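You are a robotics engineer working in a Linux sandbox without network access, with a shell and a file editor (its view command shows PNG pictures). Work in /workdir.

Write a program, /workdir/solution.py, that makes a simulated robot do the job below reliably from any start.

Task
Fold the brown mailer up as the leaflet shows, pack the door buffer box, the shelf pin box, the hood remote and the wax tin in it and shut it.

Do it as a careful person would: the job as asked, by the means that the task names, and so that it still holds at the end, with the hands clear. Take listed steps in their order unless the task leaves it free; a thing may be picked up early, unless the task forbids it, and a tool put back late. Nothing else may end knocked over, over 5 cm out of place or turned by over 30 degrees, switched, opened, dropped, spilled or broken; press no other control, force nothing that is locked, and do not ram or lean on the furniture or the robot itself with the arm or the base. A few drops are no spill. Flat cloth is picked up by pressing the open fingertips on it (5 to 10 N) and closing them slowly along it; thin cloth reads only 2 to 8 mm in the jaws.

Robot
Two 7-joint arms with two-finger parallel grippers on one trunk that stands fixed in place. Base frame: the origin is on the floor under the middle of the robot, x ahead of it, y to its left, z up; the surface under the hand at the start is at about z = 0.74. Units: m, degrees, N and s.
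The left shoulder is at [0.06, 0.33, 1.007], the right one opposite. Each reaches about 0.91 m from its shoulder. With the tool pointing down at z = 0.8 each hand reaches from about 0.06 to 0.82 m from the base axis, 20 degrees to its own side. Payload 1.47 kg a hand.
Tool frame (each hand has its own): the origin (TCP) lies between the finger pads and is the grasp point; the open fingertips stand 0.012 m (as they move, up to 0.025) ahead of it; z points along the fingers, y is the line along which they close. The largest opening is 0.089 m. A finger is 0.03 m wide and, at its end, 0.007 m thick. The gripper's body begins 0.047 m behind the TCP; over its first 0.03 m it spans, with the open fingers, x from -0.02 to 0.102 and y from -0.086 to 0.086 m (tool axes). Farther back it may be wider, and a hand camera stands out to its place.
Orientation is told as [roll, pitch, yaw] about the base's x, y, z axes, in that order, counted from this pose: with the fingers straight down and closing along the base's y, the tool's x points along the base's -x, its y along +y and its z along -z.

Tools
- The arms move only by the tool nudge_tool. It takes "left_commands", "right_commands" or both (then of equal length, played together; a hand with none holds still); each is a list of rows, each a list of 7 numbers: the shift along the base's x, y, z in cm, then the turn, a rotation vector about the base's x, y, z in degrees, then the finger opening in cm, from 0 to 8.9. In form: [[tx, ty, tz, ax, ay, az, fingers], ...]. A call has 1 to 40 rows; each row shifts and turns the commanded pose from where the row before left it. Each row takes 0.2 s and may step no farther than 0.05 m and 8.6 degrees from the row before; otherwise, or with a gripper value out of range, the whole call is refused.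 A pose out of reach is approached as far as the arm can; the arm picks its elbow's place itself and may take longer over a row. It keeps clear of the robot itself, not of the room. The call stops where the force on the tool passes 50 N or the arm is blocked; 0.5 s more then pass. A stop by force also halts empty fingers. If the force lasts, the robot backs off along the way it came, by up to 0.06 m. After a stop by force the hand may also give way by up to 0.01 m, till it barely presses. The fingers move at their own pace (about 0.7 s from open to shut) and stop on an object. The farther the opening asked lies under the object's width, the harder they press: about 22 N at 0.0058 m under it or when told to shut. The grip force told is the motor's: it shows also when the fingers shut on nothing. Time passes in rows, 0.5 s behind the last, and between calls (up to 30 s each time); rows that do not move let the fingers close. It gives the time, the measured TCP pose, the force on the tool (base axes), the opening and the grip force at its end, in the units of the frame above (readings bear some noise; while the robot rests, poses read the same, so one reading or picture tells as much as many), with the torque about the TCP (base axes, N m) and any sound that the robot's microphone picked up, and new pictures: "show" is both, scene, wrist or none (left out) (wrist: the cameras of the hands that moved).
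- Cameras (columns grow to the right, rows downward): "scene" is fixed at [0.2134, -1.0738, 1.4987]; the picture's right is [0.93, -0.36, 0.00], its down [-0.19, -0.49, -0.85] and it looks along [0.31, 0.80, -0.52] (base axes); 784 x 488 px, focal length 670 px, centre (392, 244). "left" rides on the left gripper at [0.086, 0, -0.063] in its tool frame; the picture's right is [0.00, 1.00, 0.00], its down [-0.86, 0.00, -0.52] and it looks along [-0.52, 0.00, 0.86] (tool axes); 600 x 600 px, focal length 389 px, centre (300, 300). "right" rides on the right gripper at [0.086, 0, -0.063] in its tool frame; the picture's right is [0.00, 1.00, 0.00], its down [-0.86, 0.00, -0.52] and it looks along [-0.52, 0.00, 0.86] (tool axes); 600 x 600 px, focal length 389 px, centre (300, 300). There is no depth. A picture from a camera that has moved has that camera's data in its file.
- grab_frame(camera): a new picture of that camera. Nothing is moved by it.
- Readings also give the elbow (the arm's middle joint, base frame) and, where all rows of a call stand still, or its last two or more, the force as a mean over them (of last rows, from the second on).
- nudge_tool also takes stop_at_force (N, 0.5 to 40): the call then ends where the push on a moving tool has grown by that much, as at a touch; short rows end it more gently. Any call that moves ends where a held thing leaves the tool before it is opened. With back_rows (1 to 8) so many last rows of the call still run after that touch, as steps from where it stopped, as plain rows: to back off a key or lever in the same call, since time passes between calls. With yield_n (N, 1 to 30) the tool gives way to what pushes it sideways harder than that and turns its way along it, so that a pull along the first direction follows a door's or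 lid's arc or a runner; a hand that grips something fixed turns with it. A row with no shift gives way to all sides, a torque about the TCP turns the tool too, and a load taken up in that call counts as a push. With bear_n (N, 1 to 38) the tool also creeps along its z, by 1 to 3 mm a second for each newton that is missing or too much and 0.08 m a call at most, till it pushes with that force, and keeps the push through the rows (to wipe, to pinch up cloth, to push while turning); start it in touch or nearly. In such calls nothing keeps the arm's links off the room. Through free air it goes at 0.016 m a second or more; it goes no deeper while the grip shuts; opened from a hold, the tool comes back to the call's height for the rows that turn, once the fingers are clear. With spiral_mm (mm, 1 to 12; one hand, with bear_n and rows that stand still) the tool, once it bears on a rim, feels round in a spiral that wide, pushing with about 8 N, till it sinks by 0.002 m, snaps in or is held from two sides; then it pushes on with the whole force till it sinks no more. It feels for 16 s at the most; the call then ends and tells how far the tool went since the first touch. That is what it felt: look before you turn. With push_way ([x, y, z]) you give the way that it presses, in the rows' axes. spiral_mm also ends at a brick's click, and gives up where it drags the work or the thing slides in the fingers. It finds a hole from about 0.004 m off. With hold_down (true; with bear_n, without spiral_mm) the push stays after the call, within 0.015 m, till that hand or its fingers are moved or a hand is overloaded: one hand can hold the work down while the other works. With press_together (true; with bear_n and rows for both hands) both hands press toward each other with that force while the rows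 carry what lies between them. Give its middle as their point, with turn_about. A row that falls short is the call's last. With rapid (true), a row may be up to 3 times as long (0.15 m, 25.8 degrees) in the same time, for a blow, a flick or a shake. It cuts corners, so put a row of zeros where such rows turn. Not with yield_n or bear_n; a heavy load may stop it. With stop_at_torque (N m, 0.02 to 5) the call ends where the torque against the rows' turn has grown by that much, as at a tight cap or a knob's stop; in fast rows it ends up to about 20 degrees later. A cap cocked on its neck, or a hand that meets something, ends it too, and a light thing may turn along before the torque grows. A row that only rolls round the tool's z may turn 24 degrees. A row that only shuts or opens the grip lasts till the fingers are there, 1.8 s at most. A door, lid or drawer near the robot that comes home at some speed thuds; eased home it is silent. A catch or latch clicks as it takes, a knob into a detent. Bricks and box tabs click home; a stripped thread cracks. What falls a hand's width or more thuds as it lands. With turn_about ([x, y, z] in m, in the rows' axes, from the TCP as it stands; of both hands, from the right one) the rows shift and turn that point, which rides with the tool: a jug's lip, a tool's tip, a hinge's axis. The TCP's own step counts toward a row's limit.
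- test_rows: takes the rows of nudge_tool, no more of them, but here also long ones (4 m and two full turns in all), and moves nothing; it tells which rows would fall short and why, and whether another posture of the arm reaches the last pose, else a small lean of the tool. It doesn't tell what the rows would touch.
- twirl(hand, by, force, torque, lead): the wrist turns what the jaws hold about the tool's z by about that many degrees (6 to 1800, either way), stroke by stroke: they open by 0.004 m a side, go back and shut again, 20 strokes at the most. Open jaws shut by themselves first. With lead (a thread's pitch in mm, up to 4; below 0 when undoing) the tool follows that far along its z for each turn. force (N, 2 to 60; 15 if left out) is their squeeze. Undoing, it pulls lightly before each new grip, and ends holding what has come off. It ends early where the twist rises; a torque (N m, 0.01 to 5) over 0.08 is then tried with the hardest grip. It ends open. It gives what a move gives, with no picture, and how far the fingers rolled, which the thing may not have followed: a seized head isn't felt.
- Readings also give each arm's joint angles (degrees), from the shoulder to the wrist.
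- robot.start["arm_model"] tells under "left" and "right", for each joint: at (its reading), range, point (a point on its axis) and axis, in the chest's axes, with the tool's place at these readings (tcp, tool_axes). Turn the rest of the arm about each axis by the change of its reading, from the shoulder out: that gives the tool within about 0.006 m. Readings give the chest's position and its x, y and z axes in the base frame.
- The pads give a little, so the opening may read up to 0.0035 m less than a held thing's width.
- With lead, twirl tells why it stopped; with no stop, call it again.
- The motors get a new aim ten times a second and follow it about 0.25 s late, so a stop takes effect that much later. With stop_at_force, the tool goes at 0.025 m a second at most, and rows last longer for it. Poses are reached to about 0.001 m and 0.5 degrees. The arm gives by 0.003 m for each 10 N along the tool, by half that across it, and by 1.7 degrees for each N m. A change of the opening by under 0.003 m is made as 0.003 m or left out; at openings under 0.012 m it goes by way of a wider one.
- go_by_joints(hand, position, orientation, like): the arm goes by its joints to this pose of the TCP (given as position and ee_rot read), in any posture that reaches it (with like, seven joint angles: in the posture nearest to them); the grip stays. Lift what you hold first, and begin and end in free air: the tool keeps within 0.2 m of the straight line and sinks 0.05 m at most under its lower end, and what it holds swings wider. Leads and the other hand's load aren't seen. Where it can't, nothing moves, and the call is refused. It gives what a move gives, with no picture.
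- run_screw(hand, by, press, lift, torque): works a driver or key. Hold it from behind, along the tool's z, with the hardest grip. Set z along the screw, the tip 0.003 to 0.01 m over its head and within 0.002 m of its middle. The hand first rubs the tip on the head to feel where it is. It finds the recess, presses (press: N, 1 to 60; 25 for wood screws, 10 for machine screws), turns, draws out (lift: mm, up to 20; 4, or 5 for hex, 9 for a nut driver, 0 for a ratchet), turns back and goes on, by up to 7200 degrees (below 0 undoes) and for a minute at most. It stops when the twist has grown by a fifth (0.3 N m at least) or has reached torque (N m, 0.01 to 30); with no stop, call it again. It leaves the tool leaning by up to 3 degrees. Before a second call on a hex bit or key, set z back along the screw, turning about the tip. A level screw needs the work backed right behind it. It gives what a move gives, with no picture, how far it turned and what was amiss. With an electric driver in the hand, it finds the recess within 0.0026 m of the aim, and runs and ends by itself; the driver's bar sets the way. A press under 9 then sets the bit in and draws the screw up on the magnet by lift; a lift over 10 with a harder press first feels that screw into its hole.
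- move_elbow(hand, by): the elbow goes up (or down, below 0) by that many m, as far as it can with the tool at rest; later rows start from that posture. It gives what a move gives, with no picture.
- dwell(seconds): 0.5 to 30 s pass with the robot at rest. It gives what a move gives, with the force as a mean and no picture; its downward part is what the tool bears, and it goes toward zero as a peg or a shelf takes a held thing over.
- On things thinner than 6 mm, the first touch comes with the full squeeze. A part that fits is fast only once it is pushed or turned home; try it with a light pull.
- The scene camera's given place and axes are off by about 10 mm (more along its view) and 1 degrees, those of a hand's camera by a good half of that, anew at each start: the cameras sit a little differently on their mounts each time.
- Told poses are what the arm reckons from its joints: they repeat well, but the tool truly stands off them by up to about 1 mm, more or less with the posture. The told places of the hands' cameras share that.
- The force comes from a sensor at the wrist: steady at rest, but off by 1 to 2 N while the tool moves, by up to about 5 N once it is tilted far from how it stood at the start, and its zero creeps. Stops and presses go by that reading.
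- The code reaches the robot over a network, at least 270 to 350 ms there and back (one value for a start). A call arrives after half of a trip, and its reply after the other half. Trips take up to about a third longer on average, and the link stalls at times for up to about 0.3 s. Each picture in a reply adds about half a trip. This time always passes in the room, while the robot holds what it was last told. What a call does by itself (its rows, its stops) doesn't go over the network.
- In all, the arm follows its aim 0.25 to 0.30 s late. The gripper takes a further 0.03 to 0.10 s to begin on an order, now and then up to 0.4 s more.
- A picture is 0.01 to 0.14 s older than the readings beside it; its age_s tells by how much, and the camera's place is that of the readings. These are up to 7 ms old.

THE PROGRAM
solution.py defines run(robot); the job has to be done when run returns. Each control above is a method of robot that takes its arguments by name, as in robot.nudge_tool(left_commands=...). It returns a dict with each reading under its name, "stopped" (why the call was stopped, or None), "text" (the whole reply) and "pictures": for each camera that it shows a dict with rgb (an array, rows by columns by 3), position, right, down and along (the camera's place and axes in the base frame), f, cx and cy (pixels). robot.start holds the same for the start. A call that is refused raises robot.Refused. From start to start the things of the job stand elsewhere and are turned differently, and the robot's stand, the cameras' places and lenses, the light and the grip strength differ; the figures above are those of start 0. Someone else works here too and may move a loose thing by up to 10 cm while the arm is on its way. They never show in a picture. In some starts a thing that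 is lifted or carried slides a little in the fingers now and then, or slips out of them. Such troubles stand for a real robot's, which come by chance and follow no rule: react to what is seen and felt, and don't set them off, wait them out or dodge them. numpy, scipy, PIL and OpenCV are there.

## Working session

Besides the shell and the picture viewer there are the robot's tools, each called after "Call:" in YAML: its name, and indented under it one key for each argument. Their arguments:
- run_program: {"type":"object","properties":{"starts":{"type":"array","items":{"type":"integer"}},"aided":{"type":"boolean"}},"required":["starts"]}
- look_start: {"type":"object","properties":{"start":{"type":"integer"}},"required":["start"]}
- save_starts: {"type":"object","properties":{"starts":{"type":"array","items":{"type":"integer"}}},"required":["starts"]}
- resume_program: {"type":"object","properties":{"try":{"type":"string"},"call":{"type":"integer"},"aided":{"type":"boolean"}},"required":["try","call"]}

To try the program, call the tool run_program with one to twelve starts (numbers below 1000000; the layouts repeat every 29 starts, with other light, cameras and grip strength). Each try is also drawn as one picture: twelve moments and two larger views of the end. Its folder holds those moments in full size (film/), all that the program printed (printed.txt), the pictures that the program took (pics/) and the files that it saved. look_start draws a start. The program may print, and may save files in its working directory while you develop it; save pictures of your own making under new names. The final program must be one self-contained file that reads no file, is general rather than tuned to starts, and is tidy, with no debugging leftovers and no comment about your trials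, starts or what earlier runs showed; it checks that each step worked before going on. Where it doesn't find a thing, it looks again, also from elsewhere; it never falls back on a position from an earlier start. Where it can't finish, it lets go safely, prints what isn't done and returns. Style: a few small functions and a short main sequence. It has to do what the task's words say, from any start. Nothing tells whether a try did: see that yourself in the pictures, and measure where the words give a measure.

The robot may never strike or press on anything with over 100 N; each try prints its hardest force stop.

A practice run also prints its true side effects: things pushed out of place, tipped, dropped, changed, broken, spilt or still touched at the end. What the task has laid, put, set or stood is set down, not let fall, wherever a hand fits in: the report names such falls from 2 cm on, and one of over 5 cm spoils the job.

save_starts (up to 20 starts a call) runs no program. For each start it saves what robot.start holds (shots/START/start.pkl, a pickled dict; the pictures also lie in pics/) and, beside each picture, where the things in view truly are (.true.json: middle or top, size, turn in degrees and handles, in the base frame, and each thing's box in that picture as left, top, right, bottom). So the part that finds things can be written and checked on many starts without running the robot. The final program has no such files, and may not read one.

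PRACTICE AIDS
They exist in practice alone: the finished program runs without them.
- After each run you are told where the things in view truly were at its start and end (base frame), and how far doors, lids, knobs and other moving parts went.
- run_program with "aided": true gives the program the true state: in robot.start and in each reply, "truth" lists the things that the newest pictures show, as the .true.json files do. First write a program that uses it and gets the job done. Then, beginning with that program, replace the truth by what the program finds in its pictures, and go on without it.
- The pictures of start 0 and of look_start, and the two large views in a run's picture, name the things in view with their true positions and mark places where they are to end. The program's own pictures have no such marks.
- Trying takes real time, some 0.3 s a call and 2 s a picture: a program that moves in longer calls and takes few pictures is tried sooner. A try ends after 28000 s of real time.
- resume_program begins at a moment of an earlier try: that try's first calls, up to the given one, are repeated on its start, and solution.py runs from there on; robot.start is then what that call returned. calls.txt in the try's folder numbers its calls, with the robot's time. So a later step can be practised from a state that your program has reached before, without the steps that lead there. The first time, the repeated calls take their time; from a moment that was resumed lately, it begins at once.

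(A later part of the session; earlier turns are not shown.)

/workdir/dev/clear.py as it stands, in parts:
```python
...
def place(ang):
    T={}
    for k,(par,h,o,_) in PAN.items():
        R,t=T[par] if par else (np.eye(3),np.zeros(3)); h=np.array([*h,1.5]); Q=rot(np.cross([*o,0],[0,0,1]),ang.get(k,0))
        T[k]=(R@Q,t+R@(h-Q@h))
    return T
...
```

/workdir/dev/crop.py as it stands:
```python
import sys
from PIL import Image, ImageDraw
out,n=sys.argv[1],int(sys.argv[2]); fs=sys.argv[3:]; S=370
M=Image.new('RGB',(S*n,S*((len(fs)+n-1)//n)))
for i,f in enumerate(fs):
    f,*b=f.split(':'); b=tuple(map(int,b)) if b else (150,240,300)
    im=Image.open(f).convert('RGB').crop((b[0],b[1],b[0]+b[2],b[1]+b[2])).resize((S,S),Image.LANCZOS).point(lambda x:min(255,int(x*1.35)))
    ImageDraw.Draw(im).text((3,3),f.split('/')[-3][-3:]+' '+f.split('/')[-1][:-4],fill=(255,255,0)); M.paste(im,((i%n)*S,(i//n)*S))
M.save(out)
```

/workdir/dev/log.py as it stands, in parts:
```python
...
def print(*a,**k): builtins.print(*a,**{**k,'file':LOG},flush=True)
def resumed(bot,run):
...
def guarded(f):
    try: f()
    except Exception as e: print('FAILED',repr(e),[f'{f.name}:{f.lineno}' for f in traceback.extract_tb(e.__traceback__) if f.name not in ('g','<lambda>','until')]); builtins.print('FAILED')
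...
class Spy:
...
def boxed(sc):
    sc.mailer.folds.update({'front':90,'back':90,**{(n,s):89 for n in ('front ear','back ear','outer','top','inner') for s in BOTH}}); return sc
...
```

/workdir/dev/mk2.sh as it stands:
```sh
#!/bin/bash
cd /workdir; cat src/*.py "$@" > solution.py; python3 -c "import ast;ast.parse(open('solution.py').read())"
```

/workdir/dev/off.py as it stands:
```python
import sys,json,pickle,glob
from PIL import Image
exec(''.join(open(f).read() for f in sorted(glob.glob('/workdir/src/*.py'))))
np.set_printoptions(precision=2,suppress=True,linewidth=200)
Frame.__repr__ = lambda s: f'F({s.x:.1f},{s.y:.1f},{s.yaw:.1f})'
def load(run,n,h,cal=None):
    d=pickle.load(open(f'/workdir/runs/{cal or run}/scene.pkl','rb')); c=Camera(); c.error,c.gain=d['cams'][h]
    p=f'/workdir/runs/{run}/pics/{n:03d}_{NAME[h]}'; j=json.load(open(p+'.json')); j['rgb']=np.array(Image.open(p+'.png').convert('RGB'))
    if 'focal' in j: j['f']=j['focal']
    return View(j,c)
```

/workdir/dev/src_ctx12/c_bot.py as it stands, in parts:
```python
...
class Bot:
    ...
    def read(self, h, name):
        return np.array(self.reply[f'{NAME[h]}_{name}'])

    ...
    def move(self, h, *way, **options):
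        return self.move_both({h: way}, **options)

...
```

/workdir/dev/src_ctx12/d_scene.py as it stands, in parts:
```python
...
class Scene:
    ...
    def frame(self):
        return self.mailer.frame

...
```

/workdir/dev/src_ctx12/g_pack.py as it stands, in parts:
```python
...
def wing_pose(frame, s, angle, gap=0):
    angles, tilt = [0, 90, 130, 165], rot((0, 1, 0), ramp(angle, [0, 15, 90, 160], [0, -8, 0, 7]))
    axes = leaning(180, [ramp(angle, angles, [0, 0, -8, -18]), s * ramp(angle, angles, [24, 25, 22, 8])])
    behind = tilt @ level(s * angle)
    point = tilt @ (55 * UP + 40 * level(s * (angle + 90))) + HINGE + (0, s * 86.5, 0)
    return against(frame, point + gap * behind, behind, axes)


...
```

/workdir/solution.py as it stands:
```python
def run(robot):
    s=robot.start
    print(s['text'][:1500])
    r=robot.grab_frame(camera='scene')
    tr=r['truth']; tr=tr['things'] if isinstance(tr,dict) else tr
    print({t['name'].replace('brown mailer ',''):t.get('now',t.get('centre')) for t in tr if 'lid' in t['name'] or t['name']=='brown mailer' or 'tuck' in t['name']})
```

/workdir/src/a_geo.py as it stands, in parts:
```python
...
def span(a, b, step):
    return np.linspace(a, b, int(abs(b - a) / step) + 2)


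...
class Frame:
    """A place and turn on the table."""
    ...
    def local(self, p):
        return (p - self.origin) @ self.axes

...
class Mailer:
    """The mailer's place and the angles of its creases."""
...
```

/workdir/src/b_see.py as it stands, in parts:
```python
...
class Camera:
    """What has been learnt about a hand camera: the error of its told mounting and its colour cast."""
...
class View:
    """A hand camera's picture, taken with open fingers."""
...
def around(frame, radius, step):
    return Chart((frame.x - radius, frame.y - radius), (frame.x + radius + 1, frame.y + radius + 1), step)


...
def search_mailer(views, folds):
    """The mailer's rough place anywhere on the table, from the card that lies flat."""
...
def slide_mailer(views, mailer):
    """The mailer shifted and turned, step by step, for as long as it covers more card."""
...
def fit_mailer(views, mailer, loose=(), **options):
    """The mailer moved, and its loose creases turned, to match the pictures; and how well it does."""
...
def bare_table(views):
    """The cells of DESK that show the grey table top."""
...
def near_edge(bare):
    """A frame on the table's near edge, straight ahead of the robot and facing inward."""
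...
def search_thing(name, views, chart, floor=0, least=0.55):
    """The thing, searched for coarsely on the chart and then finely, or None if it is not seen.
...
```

Call:
resume_program:
  try: "099_start717"
  call: 421
  aided: true

```text
start 717: the program ran to its end; ended at 1083 s after 1 calls; force stops 1, the hardest at 55 N; side effects: wb box right dust is still touched; wb box left side is still touched; wb box flap is still touched; picture: runs/101_start717/film.png
truly, at the start (base frame, m): brown mailer middle [0.571, -0.006, 0.741], turned -109.0 degrees; door buffer box middle [0.501, -0.342, 0.748], turned -89.0 degrees; brown mailer inside top [0.575, -0.007, 0.743], turned -109.0 degrees; shelf pin box middle [0.791, 0.192, 0.749], turned -134.0 degrees; hood remote middle [0.632, -0.295, 0.748], turned -77.0 degrees; wax tin middle [0.674, 0.306, 0.749], turned -53.0 degrees; brown mailer left front ear middle [0.527, 0.138, 0.741], turned to -0.0 degrees (shut 90.0, open 0.0); brown mailer front wall middle [0.486, 0.024, 0.741], turned to 0.0 degrees (shut 90.0, open 0.0); brown mailer left outer wall middle [0.614, 0.117, 0.741], turned to -0.0 degrees (shut 90.0, open 0.0); brown mailer left wall top middle [0.625, 0.15, 0.741], turned to 0.0 degrees (shut 90.0, open 0.0); brown mailer left inner wall middle [0.637, 0.182, 0.741], turned to 0.0 degrees (shut 90.0, open 0.0); brown mailer right front ear middle [0.447, -0.09, 0.741], turned to -0.0 degrees (shut 90.0, open 0.0); brown mailer right inner wall middle [0.505, -0.193, 0.741], turned to 0.0 degrees (shut 90.0, open 0.0); brown mailer right wall top middle [0.516, -0.161, 0.741], turned to 0.0 degrees (shut 90.0, open 0.0); brown mailer right outer wall middle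 [0.528, -0.128, 0.741], turned to -0.0 degrees (shut 90.0, open 0.0); brown mailer left back ear middle [0.695, 0.079, 0.741], turned to 0.0 degrees (shut 90.0, open 0.0)
truly, at the end (base frame, m): brown mailer middle [0.488, 0.002, 0.742], turned -92.0 degrees; door buffer box middle [0.48, -0.063, 0.752], turned 179.0 degrees; brown mailer inside top [0.492, 0.002, 0.743], turned -92.0 degrees; shelf pin box middle [0.518, 0.001, 0.752], turned 87.0 degrees; hood remote middle [0.485, 0.064, 0.751], turned -95.0 degrees; wax tin middle [0.468, 0.024, 0.752], turned 36.0 degrees; brown mailer left front ear middle [0.458, 0.098, 0.772], turned to 89.5 degrees (shut 90.0, open 0.0); brown mailer right lid wing middle [0.504, -0.092, 0.853], turned to 74.7 degrees (shut 90.0, open 0.0); brown mailer left outer wall middle [0.491, 0.1, 0.773], turned to 89.6 degrees (shut 90.0, open 0.0); brown mailer left wall top middle [0.491, 0.097, 0.805], turned to 90.2 degrees (shut 90.0, open 0.0); brown mailer left inner wall middle [0.491, 0.093, 0.774], turned to 89.2 degrees (shut 90.0, open 0.0); brown mailer left back ear middle [0.523, 0.096, 0.771], turned to 89.5 degrees (shut 90.0, open 0.0); brown mailer right wall top middle [0.485, -0.093, 0.805], turned to 92.9 degrees (shut 90.0, open 0.0); brown mailer left lid wing middle [0.539, 0.109, 0.862], turned to -18.8 degrees (shut 90.0, open 0.0); brown mailer right back ear middle [0.517, -0.094, 0.772], turned to 89.5 degrees (shut 90.0, open 0.0); brown mailer right outer wall middle [0.485, -0.097, 0.774], turned to 89.6 degrees (shut 90.0, open 0.0)
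truly, parts that move: brown mailer left front ear turns from 90 (shut) to 0 (open) degrees: -0 at the start, -0 to 89.8 on the way, 89.5 at the end; brown mailer front wall turns from 90 (shut) to 0 (open) degrees: 0 at the start, 0 to 89.4 on the way, 89.4 at the end; brown mailer left outer wall turns from 90 (shut) to 0 (open) degrees: -0 at the start, -0 to 90.2 on the way, 89.6 at the end; brown mailer left wall top turns from 90 (shut) to 0 (open) degrees: 0 at the start, 0 to 90.7 on the way, 90.2 at the end; brown mailer left inner wall turns from 90 (shut) to 0 (open) degrees: 0 at the start, 0 to 89.2 on the way, 89.2 at the end; brown mailer right front ear turns from 90 (shut) to 0 (open) degrees: -0 at the start, -0 to 89.5 on the way, 89.5 at the end; brown mailer right inner wall turns from 90 (shut) to 0 (open) degrees: 0 at the start, 0 to 86.3 on the way, 86.3 at the end; brown mailer right wall top turns from 90 (shut) to 0 (open) degrees: 0 at the start, 0 to 93 on the way, 92.9 at the end
t: 1082.4
left_position: [0.4622, 0.1243, 0.789]
left_ee_rot: [1.2, -12.0, -88.4]
left_contact_force: [1.1, 1.8, 1.3]
left_still pressing with: 28
left_wrist_torque: [-0.04, 0.11, -0.03]
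left_width: 0.0344
left_finger_force: 0.1
left_joint angles: [14.4, 12.1, 10.3, 137.8, 19.4, 25.1, 99.0]
left_elbow: [0.1659, 0.2932, 1.2829]
right_position: [0.5112, -0.1097, 0.8797]
right_ee_rot: [23.6, -1.9, -1.8]
right_contact_force: [0.7, -0.2, 0.7]
right_wrist_torque: [-0.21, 0.08, -0.01]
right_width: 0.0
right_finger_force: 0.0
right_joint angles: [120.0, -57.8, -92.1, 125.4, -51.4, 49.2, -124.7]
right_elbow: [0.2301, -0.5189, 1.162]
right joints allow a turn about the tool's z of: [350.0, -60.0]
chest position: [-0.0, -0.0, 1.0069]
chest axes: [[1.0, 0.0, 0.0], [0.0, 1.0, 0.0], [0.0, 0.0, 1.0]]
stops so far: 1, the hardest at 55 N
stopped in row 9 (left hand): the held thing left the tool; the commanded pose is now the measured one
{'brown mailer': [0.488, 0.002, 0.742], 'right lid wing': 74.7, 'left lid wing': -18.8}
```

Call:
resume_program:
  try: "099_start717"
  call: 419
  aided: true

```text
start 717: the program ran to its end; ended at 1077 s after 1 calls; force stops 1, the hardest at 54 N; side effects: wb box left side is still touched; wb box left roll is still touched; wb box lid is still touched; wb box flap is still touched; wb box right dust is still touched; wb box left dust is still touched; picture: runs/102_start717/film.png
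truly, at the start (base frame, m): brown mailer middle [0.571, -0.006, 0.741], turned -109.0 degrees; door buffer box middle [0.501, -0.342, 0.748], turned -89.0 degrees; brown mailer inside top [0.575, -0.007, 0.743], turned -109.0 degrees; shelf pin box middle [0.791, 0.192, 0.749], turned -134.0 degrees; hood remote middle [0.632, -0.295, 0.748], turned -77.0 degrees; wax tin middle [0.674, 0.306, 0.749], turned -53.0 degrees; brown mailer left front ear middle [0.527, 0.138, 0.741], turned to -0.0 degrees (shut 90.0, open 0.0); brown mailer front wall middle [0.486, 0.024, 0.741], turned to 0.0 degrees (shut 90.0, open 0.0); brown mailer left outer wall middle [0.614, 0.117, 0.741], turned to -0.0 degrees (shut 90.0, open 0.0); brown mailer left wall top middle [0.625, 0.15, 0.741], turned to 0.0 degrees (shut 90.0, open 0.0); brown mailer left inner wall middle [0.637, 0.182, 0.741], turned to 0.0 degrees (shut 90.0, open 0.0); brown mailer right front ear middle [0.447, -0.09, 0.741], turned to -0.0 degrees (shut 90.0, open 0.0); brown mailer right inner wall middle [0.505, -0.193, 0.741], turned to 0.0 degrees (shut 90.0, open 0.0); brown mailer right wall top middle [0.516, -0.161, 0.741], turned to 0.0 degrees (shut 90.0, open 0.0); brown mailer right outer wall middle [0.528, -0.128, 0.741], turned to -0.0 degrees (shut 90.0, open 0.0); brown mailer left back ear middle [0.695, 0.079, 0.741], turned to 0.0 degrees (shut 90.0, open 0.0)
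truly, at the end (base frame, m): brown mailer middle [0.508, -0.006, 0.761], turned -88.0 degrees; door buffer box middle [0.503, -0.07, 0.784], turned -178.0 degrees; brown mailer inside top [0.512, -0.006, 0.762], turned -88.0 degrees; shelf pin box middle [0.54, -0.008, 0.772], turned 92.0 degrees; hood remote middle [0.5, 0.054, 0.758], turned -91.0 degrees; wax tin middle [0.488, -0.005, 0.771], turned 42.0 degrees; brown mailer right lid wing middle [0.522, -0.069, 0.88], turned to 93.3 degrees (shut 90.0, open 0.0); brown mailer left wall top middle [0.504, 0.098, 0.804], turned to 90.7 degrees (shut 90.0, open 0.0); brown mailer right wall top middle [0.511, -0.087, 0.841], turned to 93.0 degrees (shut 90.0, open 0.0); brown mailer left outer wall middle [0.504, 0.096, 0.773], turned to 90.3 degrees (shut 90.0, open 0.0); brown mailer left inner wall middle [0.504, 0.089, 0.774], turned to 88.7 degrees (shut 90.0, open 0.0); brown mailer left lid wing middle [0.545, 0.124, 0.857], turned to -26.5 degrees (shut 90.0, open 0.0); brown mailer left back ear middle [0.537, 0.094, 0.772], turned to 89.9 degrees (shut 90.0, open 0.0); brown mailer right outer wall middle [0.511, -0.097, 0.811], turned to 89.6 degrees (shut 90.0, open 0.0); brown mailer right back ear middle [0.544, -0.092, 0.809], turned to 89.5 degrees (shut 90.0, open 0.0); brown mailer right inner wall middle [0.511, -0.09, 0.81], turned to 86.4 degrees (shut 90.0, open 0.0)
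truly, parts that move: brown mailer left front ear turns from 90 (shut) to 0 (open) degrees: -0 at the start, -0 to 89.8 on the way, 89.8 at the end; brown mailer front wall turns from 90 (shut) to 0 (open) degrees: 0 at the start, 0 to 89.4 on the way, 89.4 at the end; brown mailer left outer wall turns from 90 (shut) to 0 (open) degrees: -0 at the start, -0 to 90.3 on the way, 90.3 at the end; brown mailer left wall top turns from 90 (shut) to 0 (open) degrees: 0 at the start, 0 to 90.7 on the way, 90.7 at the end; brown mailer left inner wall turns from 90 (shut) to 0 (open) degrees: 0 at the start, 0 to 89.1 on the way, 88.7 at the end; brown mailer right front ear turns from 90 (shut) to 0 (open) degrees: -0 at the start, -0 to 89.5 on the way, 89.5 at the end; brown mailer right inner wall turns from 90 (shut) to 0 (open) degrees: 0 at the start, 0 to 86.4 on the way, 86.4 at the end; brown mailer right wall top turns from 90 (shut) to 0 (open) degrees: 0 at the start, 0 to 93 on the way, 93 at the end
t: 1076.4
left_position: [0.469, 0.1216, 0.8226]
left_ee_rot: [1.8, -12.5, -88.3]
left_contact_force: [-1.5, 3.6, 5.3]
left_wrist_torque: [-0.12, -0.04, 0.08]
left_width: 0.0352
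left_finger_force: 0.1
left_joint angles: [14.4, 8.0, 9.9, 136.2, 18.4, 30.1, 100.5]
left_elbow: [0.1469, 0.2982, 1.2899]
right_position: [0.53, -0.0827, 0.9029]
right_ee_rot: [16.4, -15.1, -4.6]
right_contact_force: [1.4, -1.9, 4.5]
right_wrist_torque: [-0.27, 0.16, -0.18]
right_width: 0.0003
right_finger_force: 0.4
right_joint angles: [125.1, -45.5, -92.4, 125.9, -61.5, 43.3, -111.0]
right_elbow: [0.2241, -0.4719, 1.211]
right joints allow a turn about the tool's z of: [330.0, -70.0]
chest position: [-0.0003, 0.0002, 1.0069]
chest axes: [[1.0, 0.0001, 0.0004], [-0.0001, 1.0, -0.0002], [-0.0004, 0.0002, 1.0]]
stops so far: 1, the hardest at 54 N
stopped in row 35 (right hand): the force on the tool passed its limit at 54 N (the readings are from after the stop); the commanded pose is now the measured one
{'brown mailer': [0.508, -0.006, 0.761], 'right lid wing': 93.5, 'left lid wing': -26.3}
```

```bash
cd /workdir; cat > dev/x.py <<'E'
def run(robot):
    print(robot.start['text'])
    bot=Bot(Spy(robot))
    def f():
        scene=boxed(resumed(bot,'099_start717')); frame=Frame(494.6,-7.4,-1.6); scene.mailer.frame=frame; s=-1
        bot.aim[s]=wing_pose(frame,s,0,14)
        A=span(0,163,5)
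        for i in range(0,len(A),4):
            bot.move(s, *[wing_pose(frame, s, a) for a in A[i:i+4]], step=12,show='scene')
        builtins.print('DONE')
    guarded(f)
E
dev/mk2.sh dev/log.py dev/x.py
```

```text
(no output)
```

Call:
resume_program:
  try: "099_start717"
  call: 418
  aided: true

```text
start 717: the program ran to its end; ended at 1088 s after 12 calls; force stops 1, the hardest at 57 N; side effects: wb box left side is still touched; wb box left roll is still touched; wb box lid is still touched; wb box flap is still touched; wb box right dust is still touched; wb box left dust is still touched; picture: runs/103_start717/film.png
truly, at the start (base frame, m): brown mailer middle [0.571, -0.006, 0.741], turned -109.0 degrees; door buffer box middle [0.501, -0.342, 0.748], turned -89.0 degrees; brown mailer inside top [0.575, -0.007, 0.743], turned -109.0 degrees; shelf pin box middle [0.791, 0.192, 0.749], turned -134.0 degrees; hood remote middle [0.632, -0.295, 0.748], turned -77.0 degrees; wax tin middle [0.674, 0.306, 0.749], turned -53.0 degrees; brown mailer left front ear middle [0.527, 0.138, 0.741], turned to -0.0 degrees (shut 90.0, open 0.0); brown mailer front wall middle [0.486, 0.024, 0.741], turned to 0.0 degrees (shut 90.0, open 0.0); brown mailer left outer wall middle [0.614, 0.117, 0.741], turned to -0.0 degrees (shut 90.0, open 0.0); brown mailer left wall top middle [0.625, 0.15, 0.741], turned to 0.0 degrees (shut 90.0, open 0.0); brown mailer left inner wall middle [0.637, 0.182, 0.741], turned to 0.0 degrees (shut 90.0, open 0.0); brown mailer right front ear middle [0.447, -0.09, 0.741], turned to -0.0 degrees (shut 90.0, open 0.0); brown mailer right inner wall middle [0.505, -0.193, 0.741], turned to 0.0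 degrees (shut 90.0, open 0.0); brown mailer right wall top middle [0.516, -0.161, 0.741], turned to 0.0 degrees (shut 90.0, open 0.0); brown mailer right outer wall middle [0.528, -0.128, 0.741], turned to -0.0 degrees (shut 90.0, open 0.0); brown mailer left back ear middle [0.695, 0.079, 0.741], turned to 0.0 degrees (shut 90.0, open 0.0)
truly, at the end (base frame, m): brown mailer middle [0.509, -0.006, 0.76], turned -88.0 degrees; door buffer box middle [0.504, -0.069, 0.783], turned -177.0 degrees; brown mailer inside top [0.513, -0.006, 0.762], turned -88.0 degrees; shelf pin box middle [0.541, -0.008, 0.772], turned 92.0 degrees; hood remote middle [0.501, 0.054, 0.758], turned -90.0 degrees; wax tin middle [0.489, -0.005, 0.771], turned 43.0 degrees; brown mailer right lid wing middle [0.523, -0.069, 0.879], turned to 93.8 degrees (shut 90.0, open 0.0); brown mailer left wall top middle [0.505, 0.099, 0.804], turned to 90.7 degrees (shut 90.0, open 0.0); brown mailer right wall top middle [0.512, -0.087, 0.84], turned to 93.0 degrees (shut 90.0, open 0.0); brown mailer left outer wall middle [0.505, 0.096, 0.773], turned to 90.3 degrees (shut 90.0, open 0.0); brown mailer left inner wall middle [0.506, 0.089, 0.774], turned to 88.7 degrees (shut 90.0, open 0.0); brown mailer left lid wing middle [0.546, 0.124, 0.857], turned to -28.4 degrees (shut 90.0, open 0.0); brown mailer left back ear middle [0.538, 0.094, 0.772], turned to 89.9 degrees (shut 90.0, open 0.0); brown mailer right outer wall middle [0.513, -0.097, 0.81], turned to 89.6 degrees (shut 90.0, open 0.0); brown mailer right inner wall middle [0.512, -0.09, 0.809], turned to 86.4 degrees (shut 90.0, open 0.0); brown mailer right front ear middle [0.48, -0.095, 0.809], turned to 89.5 degrees (shut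 90.0, open 0.0)
truly, parts that move: brown mailer left front ear turns from 90 (shut) to 0 (open) degrees: -0 at the start, -0 to 89.8 on the way, 89.6 at the end; brown mailer front wall turns from 90 (shut) to 0 (open) degrees: 0 at the start, 0 to 89.4 on the way, 89.4 at the end; brown mailer left outer wall turns from 90 (shut) to 0 (open) degrees: -0 at the start, -0 to 90.4 on the way, 90.3 at the end; brown mailer left wall top turns from 90 (shut) to 0 (open) degrees: 0 at the start, 0 to 90.7 on the way, 90.7 at the end; brown mailer left inner wall turns from 90 (shut) to 0 (open) degrees: 0 at the start, 0 to 89.1 on the way, 88.7 at the end; brown mailer right front ear turns from 90 (shut) to 0 (open) degrees: -0 at the start, -0 to 89.5 on the way, 89.5 at the end; brown mailer right inner wall turns from 90 (shut) to 0 (open) degrees: 0 at the start, 0 to 86.4 on the way, 86.4 at the end; brown mailer right wall top turns from 90 (shut) to 0 (open) degrees: 0 at the start, 0 to 93 on the way, 93 at the end
DONE
```

```bash
cd /workdir; cat runs/103_start717/log.txt | cut -c1-260; cut -c1-260 runs/103_start717/trace.txt; ls runs/103_start717/pics
```

```text
t: 1068.5
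left_position: [0.4677, 0.1022, 0.8257]
left_ee_rot: [1.3, -11.2, -91.7]
left_contact_force: [-1.0, 0.8, 27.8]
left_still pressing with: 28
left_wrist_torque: [-0.55, 0.28, 0.01]
left_width: 0.0384
left_finger_force: 7.1
left_joint angles: [16.1, 9.3, 10.4, 133.5, 15.1, 32.3, 102.3]
left_elbow: [0.1519, 0.2942, 1.2879]
right_position: [0.5806, -0.1454, 0.8808]
right_ee_rot: [24.2, 0.2, -1.3]
right_contact_force: [-0.1, 0.8, 0.6]
right_wrist_torque: [-0.15, -0.01, -0.03]
right_width: 0.0
right_finger_force: 18.7
right_joint angles: [125.6, -63.0, -95.9, 109.8, -48.4, 58.0, -134.7]
right_elbow: [0.2561, -0.5139, 1.135]
right joints allow a turn about the tool's z of: [350.0, -50.0]
chest position: [-0.0004, -0.0, 1.0069]
chest axes: [[1.0, 0.0, 0.0004], [0.0, 1.0, 0.0], [-0.0004, 0.0, 1.0]]
#3 F(496.0,-15.0,-2.6) 0.00 err[0. 0. 0.] f=89/89 b=89/89 feL=90/90 beL=90/90 oL=90/90 toL=91/91 iL=89/89 beR=90/90 oR=90/90 toR=93/93
  >12 stopped in row 2 (right hand): the force on the tool passed its limit at 57 N (the readings are from after the stop); the commanded pose is now the me
4 t1072 _run_code |l [-29.5 104. 61.9] F[-1.2 1.1 27.9] w38 |R [58.3 -129.6 119.4] F[1.5 0.2 0.7] w0 q[120 -62 -93 117 -49 56 -133] T[0.6 -7.6] -1.6 wiR=8 toL=91 oL=90 iL=89 beL=90 toR=93 oR=90 f=89 iR=86 b=91
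5 t1074 _run_code |l [-29.8 104.1 61.7] F[-2.2 1.6 28.1] w38 |R [45.8 -130.1 117.7] F[2.1 -2. 1.] w0 q[118 -62 -93 120 -49 55 -132] T[-1.4 -8.6] -3.1 wiR=15 toL=91 oL=90 iL=89 beL=90 toR=93 oR=90 iR=86 f=89 b=91
6 t1076 _run_code |l [-31.5 105. 60.9] F[-3.5 2.3 27.8] w38 |R [32.7 -123.6 117.6] F[2. -3.5 1.4] w0 q[117 -61 -92 123 -50 54 -130] T[-5.3 -9.8] -5.1 wiR=27 toL=91 feL=90 oL=90 iL=89 beL=90 toR=93 oR=90 iR=86 f=89 b=91
7 t1078 _run_code |l [-31.4 105.5 60.8] F[-3.8 3.7 28.] w38 |R [22.8 -110.2 116.9] F[2.6 -2.2 0.4] w0 q[118 -61 -92 124 -50 52 -128] T[-5.3 -9.8] -5.4 wiR=68 toL=91 feL=90 oL=90 iL=89 toR=93 beL=90 oR=90 iR=86 f=89 b=91
8 t1080 _run_code |l [-31.5 108.7 60.6] F[-4.9 8. 29.] w38 |R [22.7 -99.1 121.9] F[1. -13.1 8.1] w0 q[119 -60 -91 124 -51 51 -126] T[-2.4 -8.7] -4.0 wiR=91 toL=91 oL=90 iL=89 toR=93 beL=90 oR=90 iR=86 l=18 b=92
9 t1082 _run_code |l [-31. 111.5 60.5] F[-5.6 11.9 29.7] w38 |R [25.1 -91.9 124.9] F[0.7 -19.6 12.1] w0 q[119 -57 -91 126 -54 48 -122] T[0.6 -6.6] -2.2 wiR=94 toL=91 oL=90 iL=89 toR=93 wiL=-8 beL=90 oR=90 iR=86 l=22 b=91
10 t1083 _run_code |l [-30.4 116. 60.] F[-7.7 19.2 30.] w38 |R [27.6 -79.6 126.9] F[-0.4 -20.5 11.8] w0 q[121 -53 -92 127 -58 44 -117] T[5.5 -2.4] 0.4 wiR=119 toL=91 toR=93 oL=90 iL=89 wiL=-22 beL=90 oR=90 iR=86 feR=90 b=91 f=89
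11 t1086 _run_code |l [-27.4 120.4 58.1] F[-3.7 27. 26.4] w38 |R [41.4 -70.3 135.7] F[-1.4 -34.2 27.7] w0 q[125 -47 -93 126 -61 44 -112] T[13.4 0.8] 3.7 wiR=101 toL=91 toR=93 oL=90 iL=89 wiL=-38 beL=91 oR=90 iR=86 feR=90 b=87 f=89
12 t1087 _run_code stopped in r |l [-26.9 122.6 58.9] F[-2.3 2.6 5.4] w36 |R [46.1 -68.3 139.] F[1.9 -3.9 3.8] w0 q[125 -46 -93 126 -61 43 -112] T[15.4 1.8] 4.3 wiR=100 toL=91 toR=93 oL=90 iL=89 wiL=-29 beL=90 oR=90 iR=86 feR=90 b=90 f=89
476_scene.json
476_scene.png
477_left.json
477_left.png
478_right.json
478_right.png
479_scene.json
479_scene.png
480_scene.json
480_scene.png
481_scene.json
481_scene.png
482_scene.json
482_scene.png
483_scene.json
483_scene.png
484_scene.json
484_scene.png
485_scene.json
485_scene.png
486_scene.json
486_scene.png
487_scene.json
487_scene.png
```

```bash
cd /workdir; cat > solution.py <<'E'
def run(robot):
    s=robot.start
    print(s['text'][:900])
    r=robot.grab_frame(camera='scene')
    robot.grab_frame(camera='left')
    tr=r['truth']; tr=tr['things'] if isinstance(tr,dict) else tr
    print([(t['name'].replace('brown mailer ',''),t.get('now',t.get('centre')),t.get('yaw'),t.get('tilt')) for t in tr if 'lid' in t['name'] or t['name']=='brown mailer' or 'tuck' in t['name']])
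E
```

```text
(no output)
```

Call:
resume_program:
  try: "099_start717"
  call: 415
  aided: true

```text
start 717: the program ran to its end; ended at 1061 s after 2 calls; force stops 0; side effects: none; picture: runs/104_start717/film.png
truly, at the start (base frame, m): brown mailer middle [0.571, -0.006, 0.741], turned -109.0 degrees; door buffer box middle [0.501, -0.342, 0.748], turned -89.0 degrees; brown mailer inside top [0.575, -0.007, 0.743], turned -109.0 degrees; shelf pin box middle [0.791, 0.192, 0.749], turned -134.0 degrees; hood remote middle [0.632, -0.295, 0.748], turned -77.0 degrees; wax tin middle [0.674, 0.306, 0.749], turned -53.0 degrees; brown mailer left front ear middle [0.527, 0.138, 0.741], turned to -0.0 degrees (shut 90.0, open 0.0); brown mailer front wall middle [0.486, 0.024, 0.741], turned to 0.0 degrees (shut 90.0, open 0.0); brown mailer left outer wall middle [0.614, 0.117, 0.741], turned to -0.0 degrees (shut 90.0, open 0.0); brown mailer left wall top middle [0.625, 0.15, 0.741], turned to 0.0 degrees (shut 90.0, open 0.0); brown mailer left inner wall middle [0.637, 0.182, 0.741], turned to 0.0 degrees (shut 90.0, open 0.0); brown mailer right front ear middle [0.447, -0.09, 0.741], turned to -0.0 degrees (shut 90.0, open 0.0); brown mailer right inner wall middle [0.505, -0.193, 0.741], turned to 0.0 degrees (shut 90.0, open 0.0); brown mailer right wall top middle [0.516, -0.161, 0.741], turned to 0.0 degrees (shut 90.0, open 0.0); brown mailer right outer wall middle [0.528, -0.128, 0.741], turned to -0.0 degrees (shut 90.0, open 0.0); brown mailer left back ear middle [0.695, 0.079, 0.741], turned to 0.0 degrees (shut 90.0, open 0.0)
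truly, at the end (base frame, m): brown mailer middle [0.496, -0.014, 0.741], turned -92.0 degrees; door buffer box middle [0.486, -0.081, 0.751], turned 178.0 degrees; shelf pin box middle [0.528, -0.022, 0.752], turned 87.0 degrees; wax tin middle [0.476, -0.014, 0.752], turned 38.0 degrees; brown mailer left wall top middle [0.5, 0.081, 0.804], turned to 90.7 degrees (shut 90.0, open 0.0); brown mailer left outer wall middle [0.5, 0.084, 0.773], turned to 89.6 degrees (shut 90.0, open 0.0); brown mailer left lid wing middle [0.56, 0.093, 0.863], turned to -0.1 degrees (shut 90.0, open 0.0); brown mailer front wall middle [0.437, -0.012, 0.773], turned to 89.4 degrees (shut 90.0, open 0.0); brown mailer lid middle [0.556, -0.017, 0.862], turned to 0.8 degrees (shut 90.0, open 0.0); brown mailer right lid wing middle [0.55, -0.127, 0.863], turned to 1.3 degrees (shut 90.0, open 0.0); brown mailer back wall middle [0.556, -0.017, 0.773], turned to 89.4 degrees (shut 90.0, open 0.0); brown mailer right wall top middle [0.492, -0.11, 0.804], turned to 93.0 degrees (shut 90.0, open 0.0); brown mailer right outer wall middle [0.492, -0.113, 0.773], turned to 89.6 degrees (shut 90.0, open 0.0); brown mailer right front ear middle [0.459, -0.108, 0.772], turned to 89.5 degrees (shut 90.0, open 0.0); brown mailer right inner wall middle [0.492, -0.106, 0.773], turned to 86.3 degrees (shut 90.0, open 0.0); brown mailer tuck flap middle [0.556, -0.017, 0.947], turned to -0.4 degrees (shut 90.0, open 0.0)
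truly, parts that move: brown mailer left front ear turns from 90 (shut) to 0 (open) degrees: -0 at the start, -0 to 89.5 on the way, 89.5 at the end; brown mailer front wall turns from 90 (shut) to 0 (open) degrees: 0 at the start, 0 to 89.4 on the way, 89.4 at the end; brown mailer left outer wall turns from 90 (shut) to 0 (open) degrees: -0 at the start, -0 to 89.6 on the way, 89.6 at the end; brown mailer left wall top turns from 90 (shut) to 0 (open) degrees: 0 at the start, 0 to 90.7 on the way, 90.7 at the end; brown mailer left inner wall turns from 90 (shut) to 0 (open) degrees: 0 at the start, 0 to 89.1 on the way, 88.6 at the end; brown mailer right front ear turns from 90 (shut) to 0 (open) degrees: -0 at the start, -0 to 89.5 on the way, 89.5 at the end; brown mailer right inner wall turns from 90 (shut) to 0 (open) degrees: 0 at the start, 0 to 86.3 on the way, 86.3 at the end; brown mailer right wall top turns from 90 (shut) to 0 (open) degrees: 0 at the start, 0 to 93 on the way, 93 at the end
t: 1060.0
left_position: [0.4691, 0.1032, 0.8282]
left_ee_rot: [0.2, -9.8, -91.3]
left_contact_force: [0.8, 0.8, 1.2]
left_wrist_torque: [-0.07, 0.15, -0.02]
left_width: 0.0355
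left_finger_force: 0.3
left_joint angles: [16.7, 9.6, 9.7, 131.9, 12.6, 35.0, 104.8]
left_elbow: [0.1529, 0.2932, 1.2869]
right_position: [0.4729, -0.2612, 0.8692]
right_ee_rot: [0.3, 0.3, -1.2]
right_contact_force: [0.1, 0.9, 0.2]
right_wrist_torque: [-0.15, 0.02, -0.01]
right_width: 0.0
right_finger_force: 18.7
right_joint angles: [17.4, -1.5, -8.1, 136.0, 0.3, 45.7, -169.6]
right_elbow: [0.1051, -0.3239, 1.301]
left joints allow a turn about the tool's z of: [330.0, -70.0]
chest position: [-0.0, -0.0, 1.0069]
chest axes: [[1.0, 0.0, 0.0], [0.0, 1.0, 0.0], [0.0, 0.0, 1.0]]
stopped in row 9 (left hand): the force on the tool changed by as much as was asked; the commanded pose now lies on the row's line, as far al
[('brown mailer', [0.495, -0.009, 0.741], -91.0, 0), ('left lid wing', -0.1, None, None), ('lid', 0.5, None, None), ('right lid wing', 1.3, None, None)]
```

```bash
cd /workdir; cat > solution.py <<'E'
def run(robot):
    def show(r):
        tr=r['truth']; tr=tr['things'] if isinstance(tr,dict) else tr
        print(r.get('t'),r.get('left_contact_force'),r.get('left_position'),[(t['name'].replace('brown mailer ','')[:9],t.get('now',t.get('centre')),t.get('tilt')) for t in tr if 'left' in t['name'] and 'wall' in t['name'] or t['name']=='brown mailer' or 'mailer' not in t['name']])
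    for i in range(5):
        show(robot.grab_frame(camera='left'))
    r=robot.dwell(seconds=0.5); print(r['text'][:200])
    show(robot.grab_frame(camera='left'))
E
```

```text
(no output)
```

Call:
resume_program:
  try: "099_start717"
  call: 415
  aided: true

```text
start 717: the program ran to its end; ended at 1064 s after 7 calls; force stops 0; side effects: none; picture: runs/105_start717/film.png
truly, at the start (base frame, m): brown mailer middle [0.571, -0.006, 0.741], turned -109.0 degrees; door buffer box middle [0.501, -0.342, 0.748], turned -89.0 degrees; brown mailer inside top [0.575, -0.007, 0.743], turned -109.0 degrees; shelf pin box middle [0.791, 0.192, 0.749], turned -134.0 degrees; hood remote middle [0.632, -0.295, 0.748], turned -77.0 degrees; wax tin middle [0.674, 0.306, 0.749], turned -53.0 degrees; brown mailer left front ear middle [0.527, 0.138, 0.741], turned to -0.0 degrees (shut 90.0, open 0.0); brown mailer front wall middle [0.486, 0.024, 0.741], turned to 0.0 degrees (shut 90.0, open 0.0); brown mailer left outer wall middle [0.614, 0.117, 0.741], turned to -0.0 degrees (shut 90.0, open 0.0); brown mailer left wall top middle [0.625, 0.15, 0.741], turned to 0.0 degrees (shut 90.0, open 0.0); brown mailer left inner wall middle [0.637, 0.182, 0.741], turned to 0.0 degrees (shut 90.0, open 0.0); brown mailer right front ear middle [0.447, -0.09, 0.741], turned to -0.0 degrees (shut 90.0, open 0.0); brown mailer right inner wall middle [0.505, -0.193, 0.741], turned to 0.0 degrees (shut 90.0, open 0.0); brown mailer right wall top middle [0.516, -0.161, 0.741], turned to 0.0 degrees (shut 90.0, open 0.0); brown mailer right outer wall middle [0.528, -0.128, 0.741], turned to -0.0 degrees (shut 90.0, open 0.0); brown mailer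 left back ear middle [0.695, 0.079, 0.741], turned to 0.0 degrees (shut 90.0, open 0.0)
truly, at the end (base frame, m): brown mailer middle [0.496, -0.014, 0.741], turned -92.0 degrees; door buffer box middle [0.486, -0.081, 0.751], turned 178.0 degrees; shelf pin box middle [0.528, -0.022, 0.752], turned 87.0 degrees; wax tin middle [0.476, -0.014, 0.752], turned 38.0 degrees; brown mailer left wall top middle [0.5, 0.081, 0.804], turned to 90.7 degrees (shut 90.0, open 0.0); brown mailer left outer wall middle [0.5, 0.084, 0.773], turned to 89.6 degrees (shut 90.0, open 0.0); brown mailer left lid wing middle [0.56, 0.093, 0.863], turned to -0.1 degrees (shut 90.0, open 0.0); brown mailer front wall middle [0.437, -0.012, 0.773], turned to 89.4 degrees (shut 90.0, open 0.0); brown mailer lid middle [0.556, -0.017, 0.862], turned to 0.8 degrees (shut 90.0, open 0.0); brown mailer right lid wing middle [0.55, -0.127, 0.863], turned to 1.3 degrees (shut 90.0, open 0.0); brown mailer back wall middle [0.556, -0.017, 0.773], turned to 89.4 degrees (shut 90.0, open 0.0); brown mailer right wall top middle [0.492, -0.11, 0.804], turned to 93.0 degrees (shut 90.0, open 0.0); brown mailer right outer wall middle [0.492, -0.113, 0.773], turned to 89.6 degrees (shut 90.0, open 0.0); brown mailer right front ear middle [0.459, -0.108, 0.772], turned to 89.5 degrees (shut 90.0, open 0.0); brown mailer right inner wall middle [0.492, -0.106, 0.773], turned to 86.3 degrees (shut 90.0, open 0.0); brown mailer tuck flap middle [0.556, -0.017, 0.947], turned to -0.4 degrees (shut 90.0, open 0.0)
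truly, parts that move: brown mailer left front ear turns from 90 (shut) to 0 (open) degrees: -0 at the start, -0 to 89.5 on the way, 89.5 at the end; brown mailer front wall turns from 90 (shut) to 0 (open) degrees: 0 at the start, 0 to 89.4 on the way, 89.4 at the end; brown mailer left outer wall turns from 90 (shut) to 0 (open) degrees: -0 at the start, -0 to 89.6 on the way, 89.6 at the end; brown mailer left wall top turns from 90 (shut) to 0 (open) degrees: 0 at the start, 0 to 90.7 on the way, 90.7 at the end; brown mailer left inner wall turns from 90 (shut) to 0 (open) degrees: 0 at the start, 0 to 89.1 on the way, 88.6 at the end; brown mailer right front ear turns from 90 (shut) to 0 (open) degrees: -0 at the start, -0 to 89.5 on the way, 89.5 at the end; brown mailer right inner wall turns from 90 (shut) to 0 (open) degrees: 0 at the start, 0 to 86.3 on the way, 86.3 at the end; brown mailer right wall top turns from 90 (shut) to 0 (open) degrees: 0 at the start, 0 to 93 on the way, 93 at the end
None None None [('brown mai', [0.495, -0.009, 0.741], 0), ('door buff', [0.486, -0.067, 0.751], 0), ('shelf pin', [0.527, -0.004, 0.752], 0), ('hood remo', [0.491, 0.056, 0.751], 0), ('wax tin', [0.476, -0.003, 0.752], 0), ('left wall', 90.3, None), ('left oute', 89.6, None), ('left inne', 89.1, None)]
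None None None [('brown mai', [0.496, -0.014, 0.741], 0), ('door buff', [0.486, -0.081, 0.751], 0), ('shelf pin', [0.528, -0.022, 0.752], 0), ('hood remo', [0.493, 0.045, 0.751], 0), ('wax tin', [0.476, -0.014, 0.752], 0), ('left wall', 90.7, None), ('left oute', 89.6, None), ('left inne', 88.6, None)]
None None None [('brown mai', [0.496, -0.014, 0.741], 0), ('door buff', [0.486, -0.081, 0.751], 0), ('shelf pin', [0.528, -0.022, 0.752], 0), ('hood remo', [0.493, 0.045, 0.751], 0), ('wax tin', [0.476, -0.014, 0.752], 0), ('left wall', 90.7, None), ('left oute', 89.6, None), ('left inne', 88.6, None)]
None None None [('brown mai', [0.496, -0.014, 0.741], 0), ('door buff', [0.486, -0.081, 0.751], 0), ('shelf pin', [0.528, -0.022, 0.752], 0), ('hood remo', [0.493, 0.045, 0.751], 0), ('wax tin', [0.476, -0.014, 0.752], 0), ('left wall', 90.7, None), ('left oute', 89.6, None), ('left inne', 88.6, None)]
None None None [('brown mai', [0.496, -0.014, 0.741], 0), ('door buff', [0.486, -0.081, 0.751], 0), ('shelf pin', [0.528, -0.022, 0.752], 0), ('hood remo', [0.493, 0.045, 0.751], 0), ('wax tin', [0.476, -0.014, 0.752], 0), ('left wall', 90.7, None), ('left oute', 89.6, None), ('left inne', 88.6, None)]
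t: 1063.7
left_position: [0.4691, 0.1031, 0.8281]
left_ee_rot: [0.2, -9.8, -91.3]
left_contact_force: [0.9, 0.6, 0.5]
left_mean force: [0.93, 0.54, 0.44]
left_wrist_torque: [-0.07, 0.14, -0.01]
left_w
None None None [('brown mai', [0.496, -0.014, 0.741], 0), ('door buff', [0.486, -0.081, 0.751], 0), ('shelf pin', [0.528, -0.022, 0.752], 0), ('hood remo', [0.493, 0.045, 0.751], 0), ('wax tin', [0.476, -0.014, 0.752], 0), ('left wall', 90.7, None), ('left oute', 89.6, None), ('left inne', 88.6, None)]
```

```bash
cd /workdir; cat > dev/jumps.py <<'E'
import sys,pickle,glob,numpy as np,re
N=['hood remote','door buffer box','shelf pin box','wax tin']
for d in sorted(sum([glob.glob(f'runs/{a}_*') for a in sys.argv[1:]],[])):
    try: T=pickle.load(open(d+'/truths.pkl','rb'))
    except Exception: continue
    steps=[(int(m[1]),m[2]) for m in re.finditer(r'^== (\d+) (.*?) t=',open(d+'/log.txt').read(),re.M)]
    last={};out=[];F=None
    for n,(cam,tr,_) in sorted(T.items()):
        t={x['name'].replace('brown mailer ',''):x for x in tr}
        if 'brown mailer' not in t: continue
        c=np.array(t['brown mailer']['centre'])*1000; yaw=t['brown mailer']['yaw']+90
        if 'left outer wall' in t and 'right outer wall' in t:
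            e=np.array(t['left outer wall']['pivot'])-np.array(t['right outer wall']['pivot']); yaw=np.degrees(np.arctan2(e[1],e[0]))-90
        a=np.radians(yaw); R=np.array([[np.cos(a),np.sin(a)],[-np.sin(a),np.cos(a)]])
        for k in N:
            if k in t:
                p=R@(np.array(t[k]['centre'][:2])*1000-c[:2])
                if abs(p[0])<58 and abs(p[1])<90:
                    if k in last and np.abs(p-last[k]).max()>2.6: out.append(f"{k.split()[-2 if 'box' in k else -1]}{np.round(p-last[k]).astype(int)}@{[s for i,s in steps if i<n][-1].replace('carry_in ','')}")
                    last[k]=p
    print(d[5:],' '.join(f'{np.round(last[k]).astype(int)}' for k in N if k in last),*out)
E
python3 dev/jumps.py 090 094 096 098 | sed 's/  */ /g; s/\[ /[/g'
```

```text
090_start642 [-6 64] [-4 -58] [32 5] [-21 5] remote[1 3]@wax tin
090_start644 [-9 63] [-8 -58] [32 4] [-23 5] buffer[-2 -3]@shelf pin box
090_start647 [-6 64] [-7 -58] [32 5] [-23 6] remote[0 4]@wax tin buffer[0 -5]@wax tin
090_start648 [-2 64] [0 -57] [32 6] [-20 6] buffer[0 -3]@wax tin
090_start650 [-5 68] [0 -58] [34 11] [-22 12] remote[0 4]@wax tin remote[0 -4]@fold_wing -1 remote[-5 5]@fold_wing 1 buffer[1 -3]@fold_wing 1 pin[-2 3]@fold_wing 1
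090_start651 [-5 64] [-7 -56] [32 4] [-21 6] buffer[0 -3]@shelf pin box
090_start652 [-4 61] [-6 -58] [33 4] [-23 5] remote[0 3]@wax tin
090_start654 [-8 63] [-7 -57] [31 6] [-21 5]
090_start655 [-4 63] [-3 -58] [31 6] [-21 4]
090_start656 [-4 63] [-3 -59] [34 4] [-22 4] buffer[0 -4]@shelf pin box
090_start661 [-6 64] [-6 -56] [32 5] [-20 4] remote[0 3]@wax tin
090_start663 [-7 63] [-7 -57] [31 4] [-20 6]
094_start667 [-4 64] [-4 -56] [32 4] [-22 6] remote[0 4]@wax tin
094_start668 [-4 58] [-6 -58] [34 5] [-23 5]
094_start669 [-8 66] [-7 -56] [33 7] [-21 6] remote[0 3]@wax tin buffer[0 -3]@wax tin
094_start670 [-4 62] [-6 -55] [33 5] [-20 7]
094_start672 [-7 62] [-3 -58] [32 6] [-21 4] remote[0 3]@shelf pin box
094_start674 [-6 60] [-6 -55] [33 8] [-20 8]
094_start675 [-2 64] [-5 -58] [32 5] [-17 5] remote[0 3]@wax tin
094_start678 [-4 64] [-7 -57] [34 4] [-19 6] remote[0 4]@wax tin
094_start679 [-7 66] [-7 -57] [30 6] [-21 7] remote[0 5]@wax tin
094_start682 [-7 64] [-9 -59] [31 2] [-23 5] buffer[0 -3]@wax tin
094_start686 [-4 64] [-6 -59] [31 5] [-22 5] remote[0 3]@wax tin buffer[0 -4]@wax tin
094_start687 [-7 62] [-4 -58] [32 5] [-20 5] remote[0 3]@wax tin
096_start701 [-11 61] [-7 -58] [30 5] [-22 3] buffer[0 -3]@wax tin
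096_start705 [-4 59] [-5 -59] [34 4] [-21 5]
096_start706 
096_start710 [-6 63] [-6 -57] [32 4] [-24 5] remote[0 4]@wax tin
098_start669 [-5 59] [-7 -58] [31 3] [-21 5] buffer[0 -3]@wax tin remote[0 -5]@put_right hood remote
098_start686 [-3 63] [-7 -58] [33 3] [-22 5] remote[0 3]@wax tin
098_start688 [-7 64] [-5 -58] [32 4] [-20 5] remote[0 3]@wax tin buffer[0 -3]@wax tin
098_start689 [-5 61] [-5 -61] [34 2] [-23 2] remote[0 4]@wax tin
098_start690 [-6 62] [-4 -58] [33 3] [-21 4] remote[1 3]@wax tin
098_start691 [-3 58] [-3 -57] [32 2] [-24 4]
098_start692 [-6 61] [-6 -53] [32 7] [-22 5]
098_start693 [-7 63] [-5 -58] [29 6] [-23 4] buffer[1 -3]@wax tin
098_start701 [-11 63] [-9 -57] [30 5] [-20 5]
098_start705 [-2 62] [-3 -58] [33 3] [-19 3] remote[1 4]@wax tin
098_start706 [-7 62] [-4 -57] [31 4] [-19 4] buffer[0 -3]@shelf pin box remote[0 3]@wax tin
098_start710 [-6 61] [-6 -59] [31 4] [-23 4] buffer[1 -4]@wax tin
```

```bash
cd /workdir; cat > dev/t3.py <<'E'
exec(open('/workdir/dev/off.py').read())
import os
run=sys.argv[1]
cams={h:Camera() for h in BOTH}
def raw(n,h):
    p=f'/workdir/runs/{run}/pics/{n:03d}_{NAME[h]}'; j=json.load(open(p+'.json')); j['rgb']=np.array(Image.open(p+'.png').convert('RGB'))
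    v=View(j,cams[h]); v.rgb=j['rgb']; return v
P=sorted((int(f[:3]),LEFT if 'left' in f else RIGHT) for f in os.listdir(f'/workdir/runs/{run}/pics') if f.endswith('png') and f[:3]!='000')
views=[raw(*p) for p in P[:6]]
m,seen=fit_mailer(views,search_mailer(views,{}),calibrate=True,reaches=(24,16,10,6,4,3,3)); print(m.frame,seen)
bare=bare_table(views); edge=near_edge(bare)
pickle.dump(dict(cams={h:(c.error,c.gain) for h,c in cams.items()},edge=(edge.x,edge.yaw),table=np.packbits(bare)),open(f'/workdir/runs/{run}/scene.pkl','wb'))
box={'front':90,'back':90,'lid':1,**{(n,s):89 for n in ('front ear','back ear','outer','top','inner') for s in BOTH}}
for (a,h),(b,g) in zip(P,P[1:]):
    if b==a+1 and h==LEFT and g==RIGHT and a>int(sys.argv[2]):
        vs=[raw(a,h),raw(b,g)]; c=(vs[0].place+vs[1].place)/2
        if abs(vs[0].place[2]-1143)>15: continue
        m=Mailer(Frame(c[0]-12,c[1],edge.yaw),box)
        for _ in range(2): m,seen=fit_mailer(vs,slide_mailer(vs,m),['lid'])
        o=''
        for name in KINDS:
            t=search_thing(name,vs,around(m.frame,120,3),3,0.35)
            o+=f' {name[:4]}{m.frame.local(t.frame.origin)[:2].round()}' if t else ''
        print(a,m.frame,round(seen,2),o)
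E
python3 dev/t3.py 099_start716 300; ls runs/099_start716/pics | grep png | tail -42 | tr '\n' ' '
```

```text
F(572.1,31.0,32.5) 0.9607390300230947
359 F(492.1,31.0,0.5) 0.95  door[126. 123.] hood[-5. 63.] shel[122. 117.]
383 F(492.1,30.9,0.5) 0.95  door[ -5. -53.] hood[-5. 63.] shel[ -3. -50.]
407 F(493.7,31.0,0.6) 0.94  door[ -6. -53.] shel[31.  6.]
426 F(493.7,30.8,0.5) 0.92  door[ -6. -53.] shel[31.  5.]
433 F(493.6,30.9,0.6) 0.92  door[ -7. -53.] hood[34.  4.] shel[31.  5.]
448 F(493.8,30.4,0.5) 0.94  door[ -6. -52.] shel[31.  6.]
467 F(493.5,30.9,0.5) 0.94  door[ -6. -52.] shel[31.  6.]
488 F(493.8,30.5,0.5) 0.95  door[ -5. -56.] hood[24.  3.] shel[31.  5.] wax [-21.   6.]
505 F(493.0,29.3,-0.4) 0.86  door[ -6. -55.] shel[31.  5.] wax [-21.   8.]
521 F(491.8,30.7,0.7) 0.76  door[ -6. -55.] hood[-6. 62.] shel[121. 105.] wax [-24.  -1.]
538 F(492.3,31.8,0.8) 0.67  door[ -6. -55.] hood[-6. 63.] wax [-23.   8.]
558 F(491.6,32.2,1.0) 0.76  door[ -75. -141.] hood[ 85. 116.] shel[ 88. 123.]
364_right.png 380_right.png 383_left.png 384_right.png 386_left.png 388_left.png 404_left.png 407_left.png 408_right.png 411_left.png 413_left.png 423_left.png 426_left.png 427_right.png 430_left.png 431_right.png 433_left.png 434_right.png 445_left.png 446_right.png 448_left.png 449_right.png 451_left.png 453_left.png 464_left.png 465_right.png 467_left.png 468_right.png 470_left.png 472_left.png 484_left.png 488_left.png 489_right.png 505_left.png 506_right.png 521_left.png 522_right.png 538_left.png 539_right.png 558_left.png 559_right.png 561_right.png 
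```

```bash
cd /workdir; tail -45 runs/099_start716/calls.txt | tr '\n' ';'; d=runs/099_start716/pics; python3 dev/crop.py /tmp/m.png 4 $d/521_left.png:170:270:300 $d/522_right.png:170:270:300 $d/538_left.png:170:270:300 $d/539_right.png:170:270:300 $d/558_left.png:200:270:220 $d/559_right.png:200:270:220 $d/561_right.png:50:50:500 $d/484_left.png:100:100:400
```

```text
461 1154.9 s nudge_tool;462 1156.5 s nudge_tool;463 1159.3 s nudge_tool;464 1168.1 s nudge_tool;465 1170.2 s go_by_joints;466 1170.7 s grab_frame;467 1171.2 s grab_frame;468 1177.8 s nudge_tool;469 1180.7 s nudge_tool;470 1181.9 s nudge_tool;471 1184.4 s nudge_tool;472 1185.5 s nudge_tool;473 1188.3 s nudge_tool;474 1191.9 s nudge_tool;475 1193.1 s nudge_tool;476 1200.4 s nudge_tool;477 1202.2 s nudge_tool;478 1204.7 s nudge_tool;479 1206.5 s nudge_tool;480 1209.2 s nudge_tool;481 1215.7 s nudge_tool;482 1216.0 s grab_frame;483 1216.5 s grab_frame;484 1219.9 s nudge_tool;485 1222.8 s nudge_tool;486 1224.7 s nudge_tool;487 1227.0 s nudge_tool;488 1228.1 s nudge_tool;489 1231.0 s nudge_tool;490 1234.5 s nudge_tool;491 1239.1 s nudge_tool;492 1245.2 s nudge_tool;493 1247.4 s nudge_tool;494 1249.7 s nudge_tool;495 1251.3 s nudge_tool;496 1252.6 s nudge_tool;497 1254.9 s nudge_tool;498 1256.6 s nudge_tool;499 1258.5 s nudge_tool;500 1262.2 s nudge_tool;501 1262.5 s grab_frame;502 1263.1 s grab_frame;503 1267.5 s nudge_tool;504 1267.8 s grab_frame;505 1273.1 s nudge_tool;
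```

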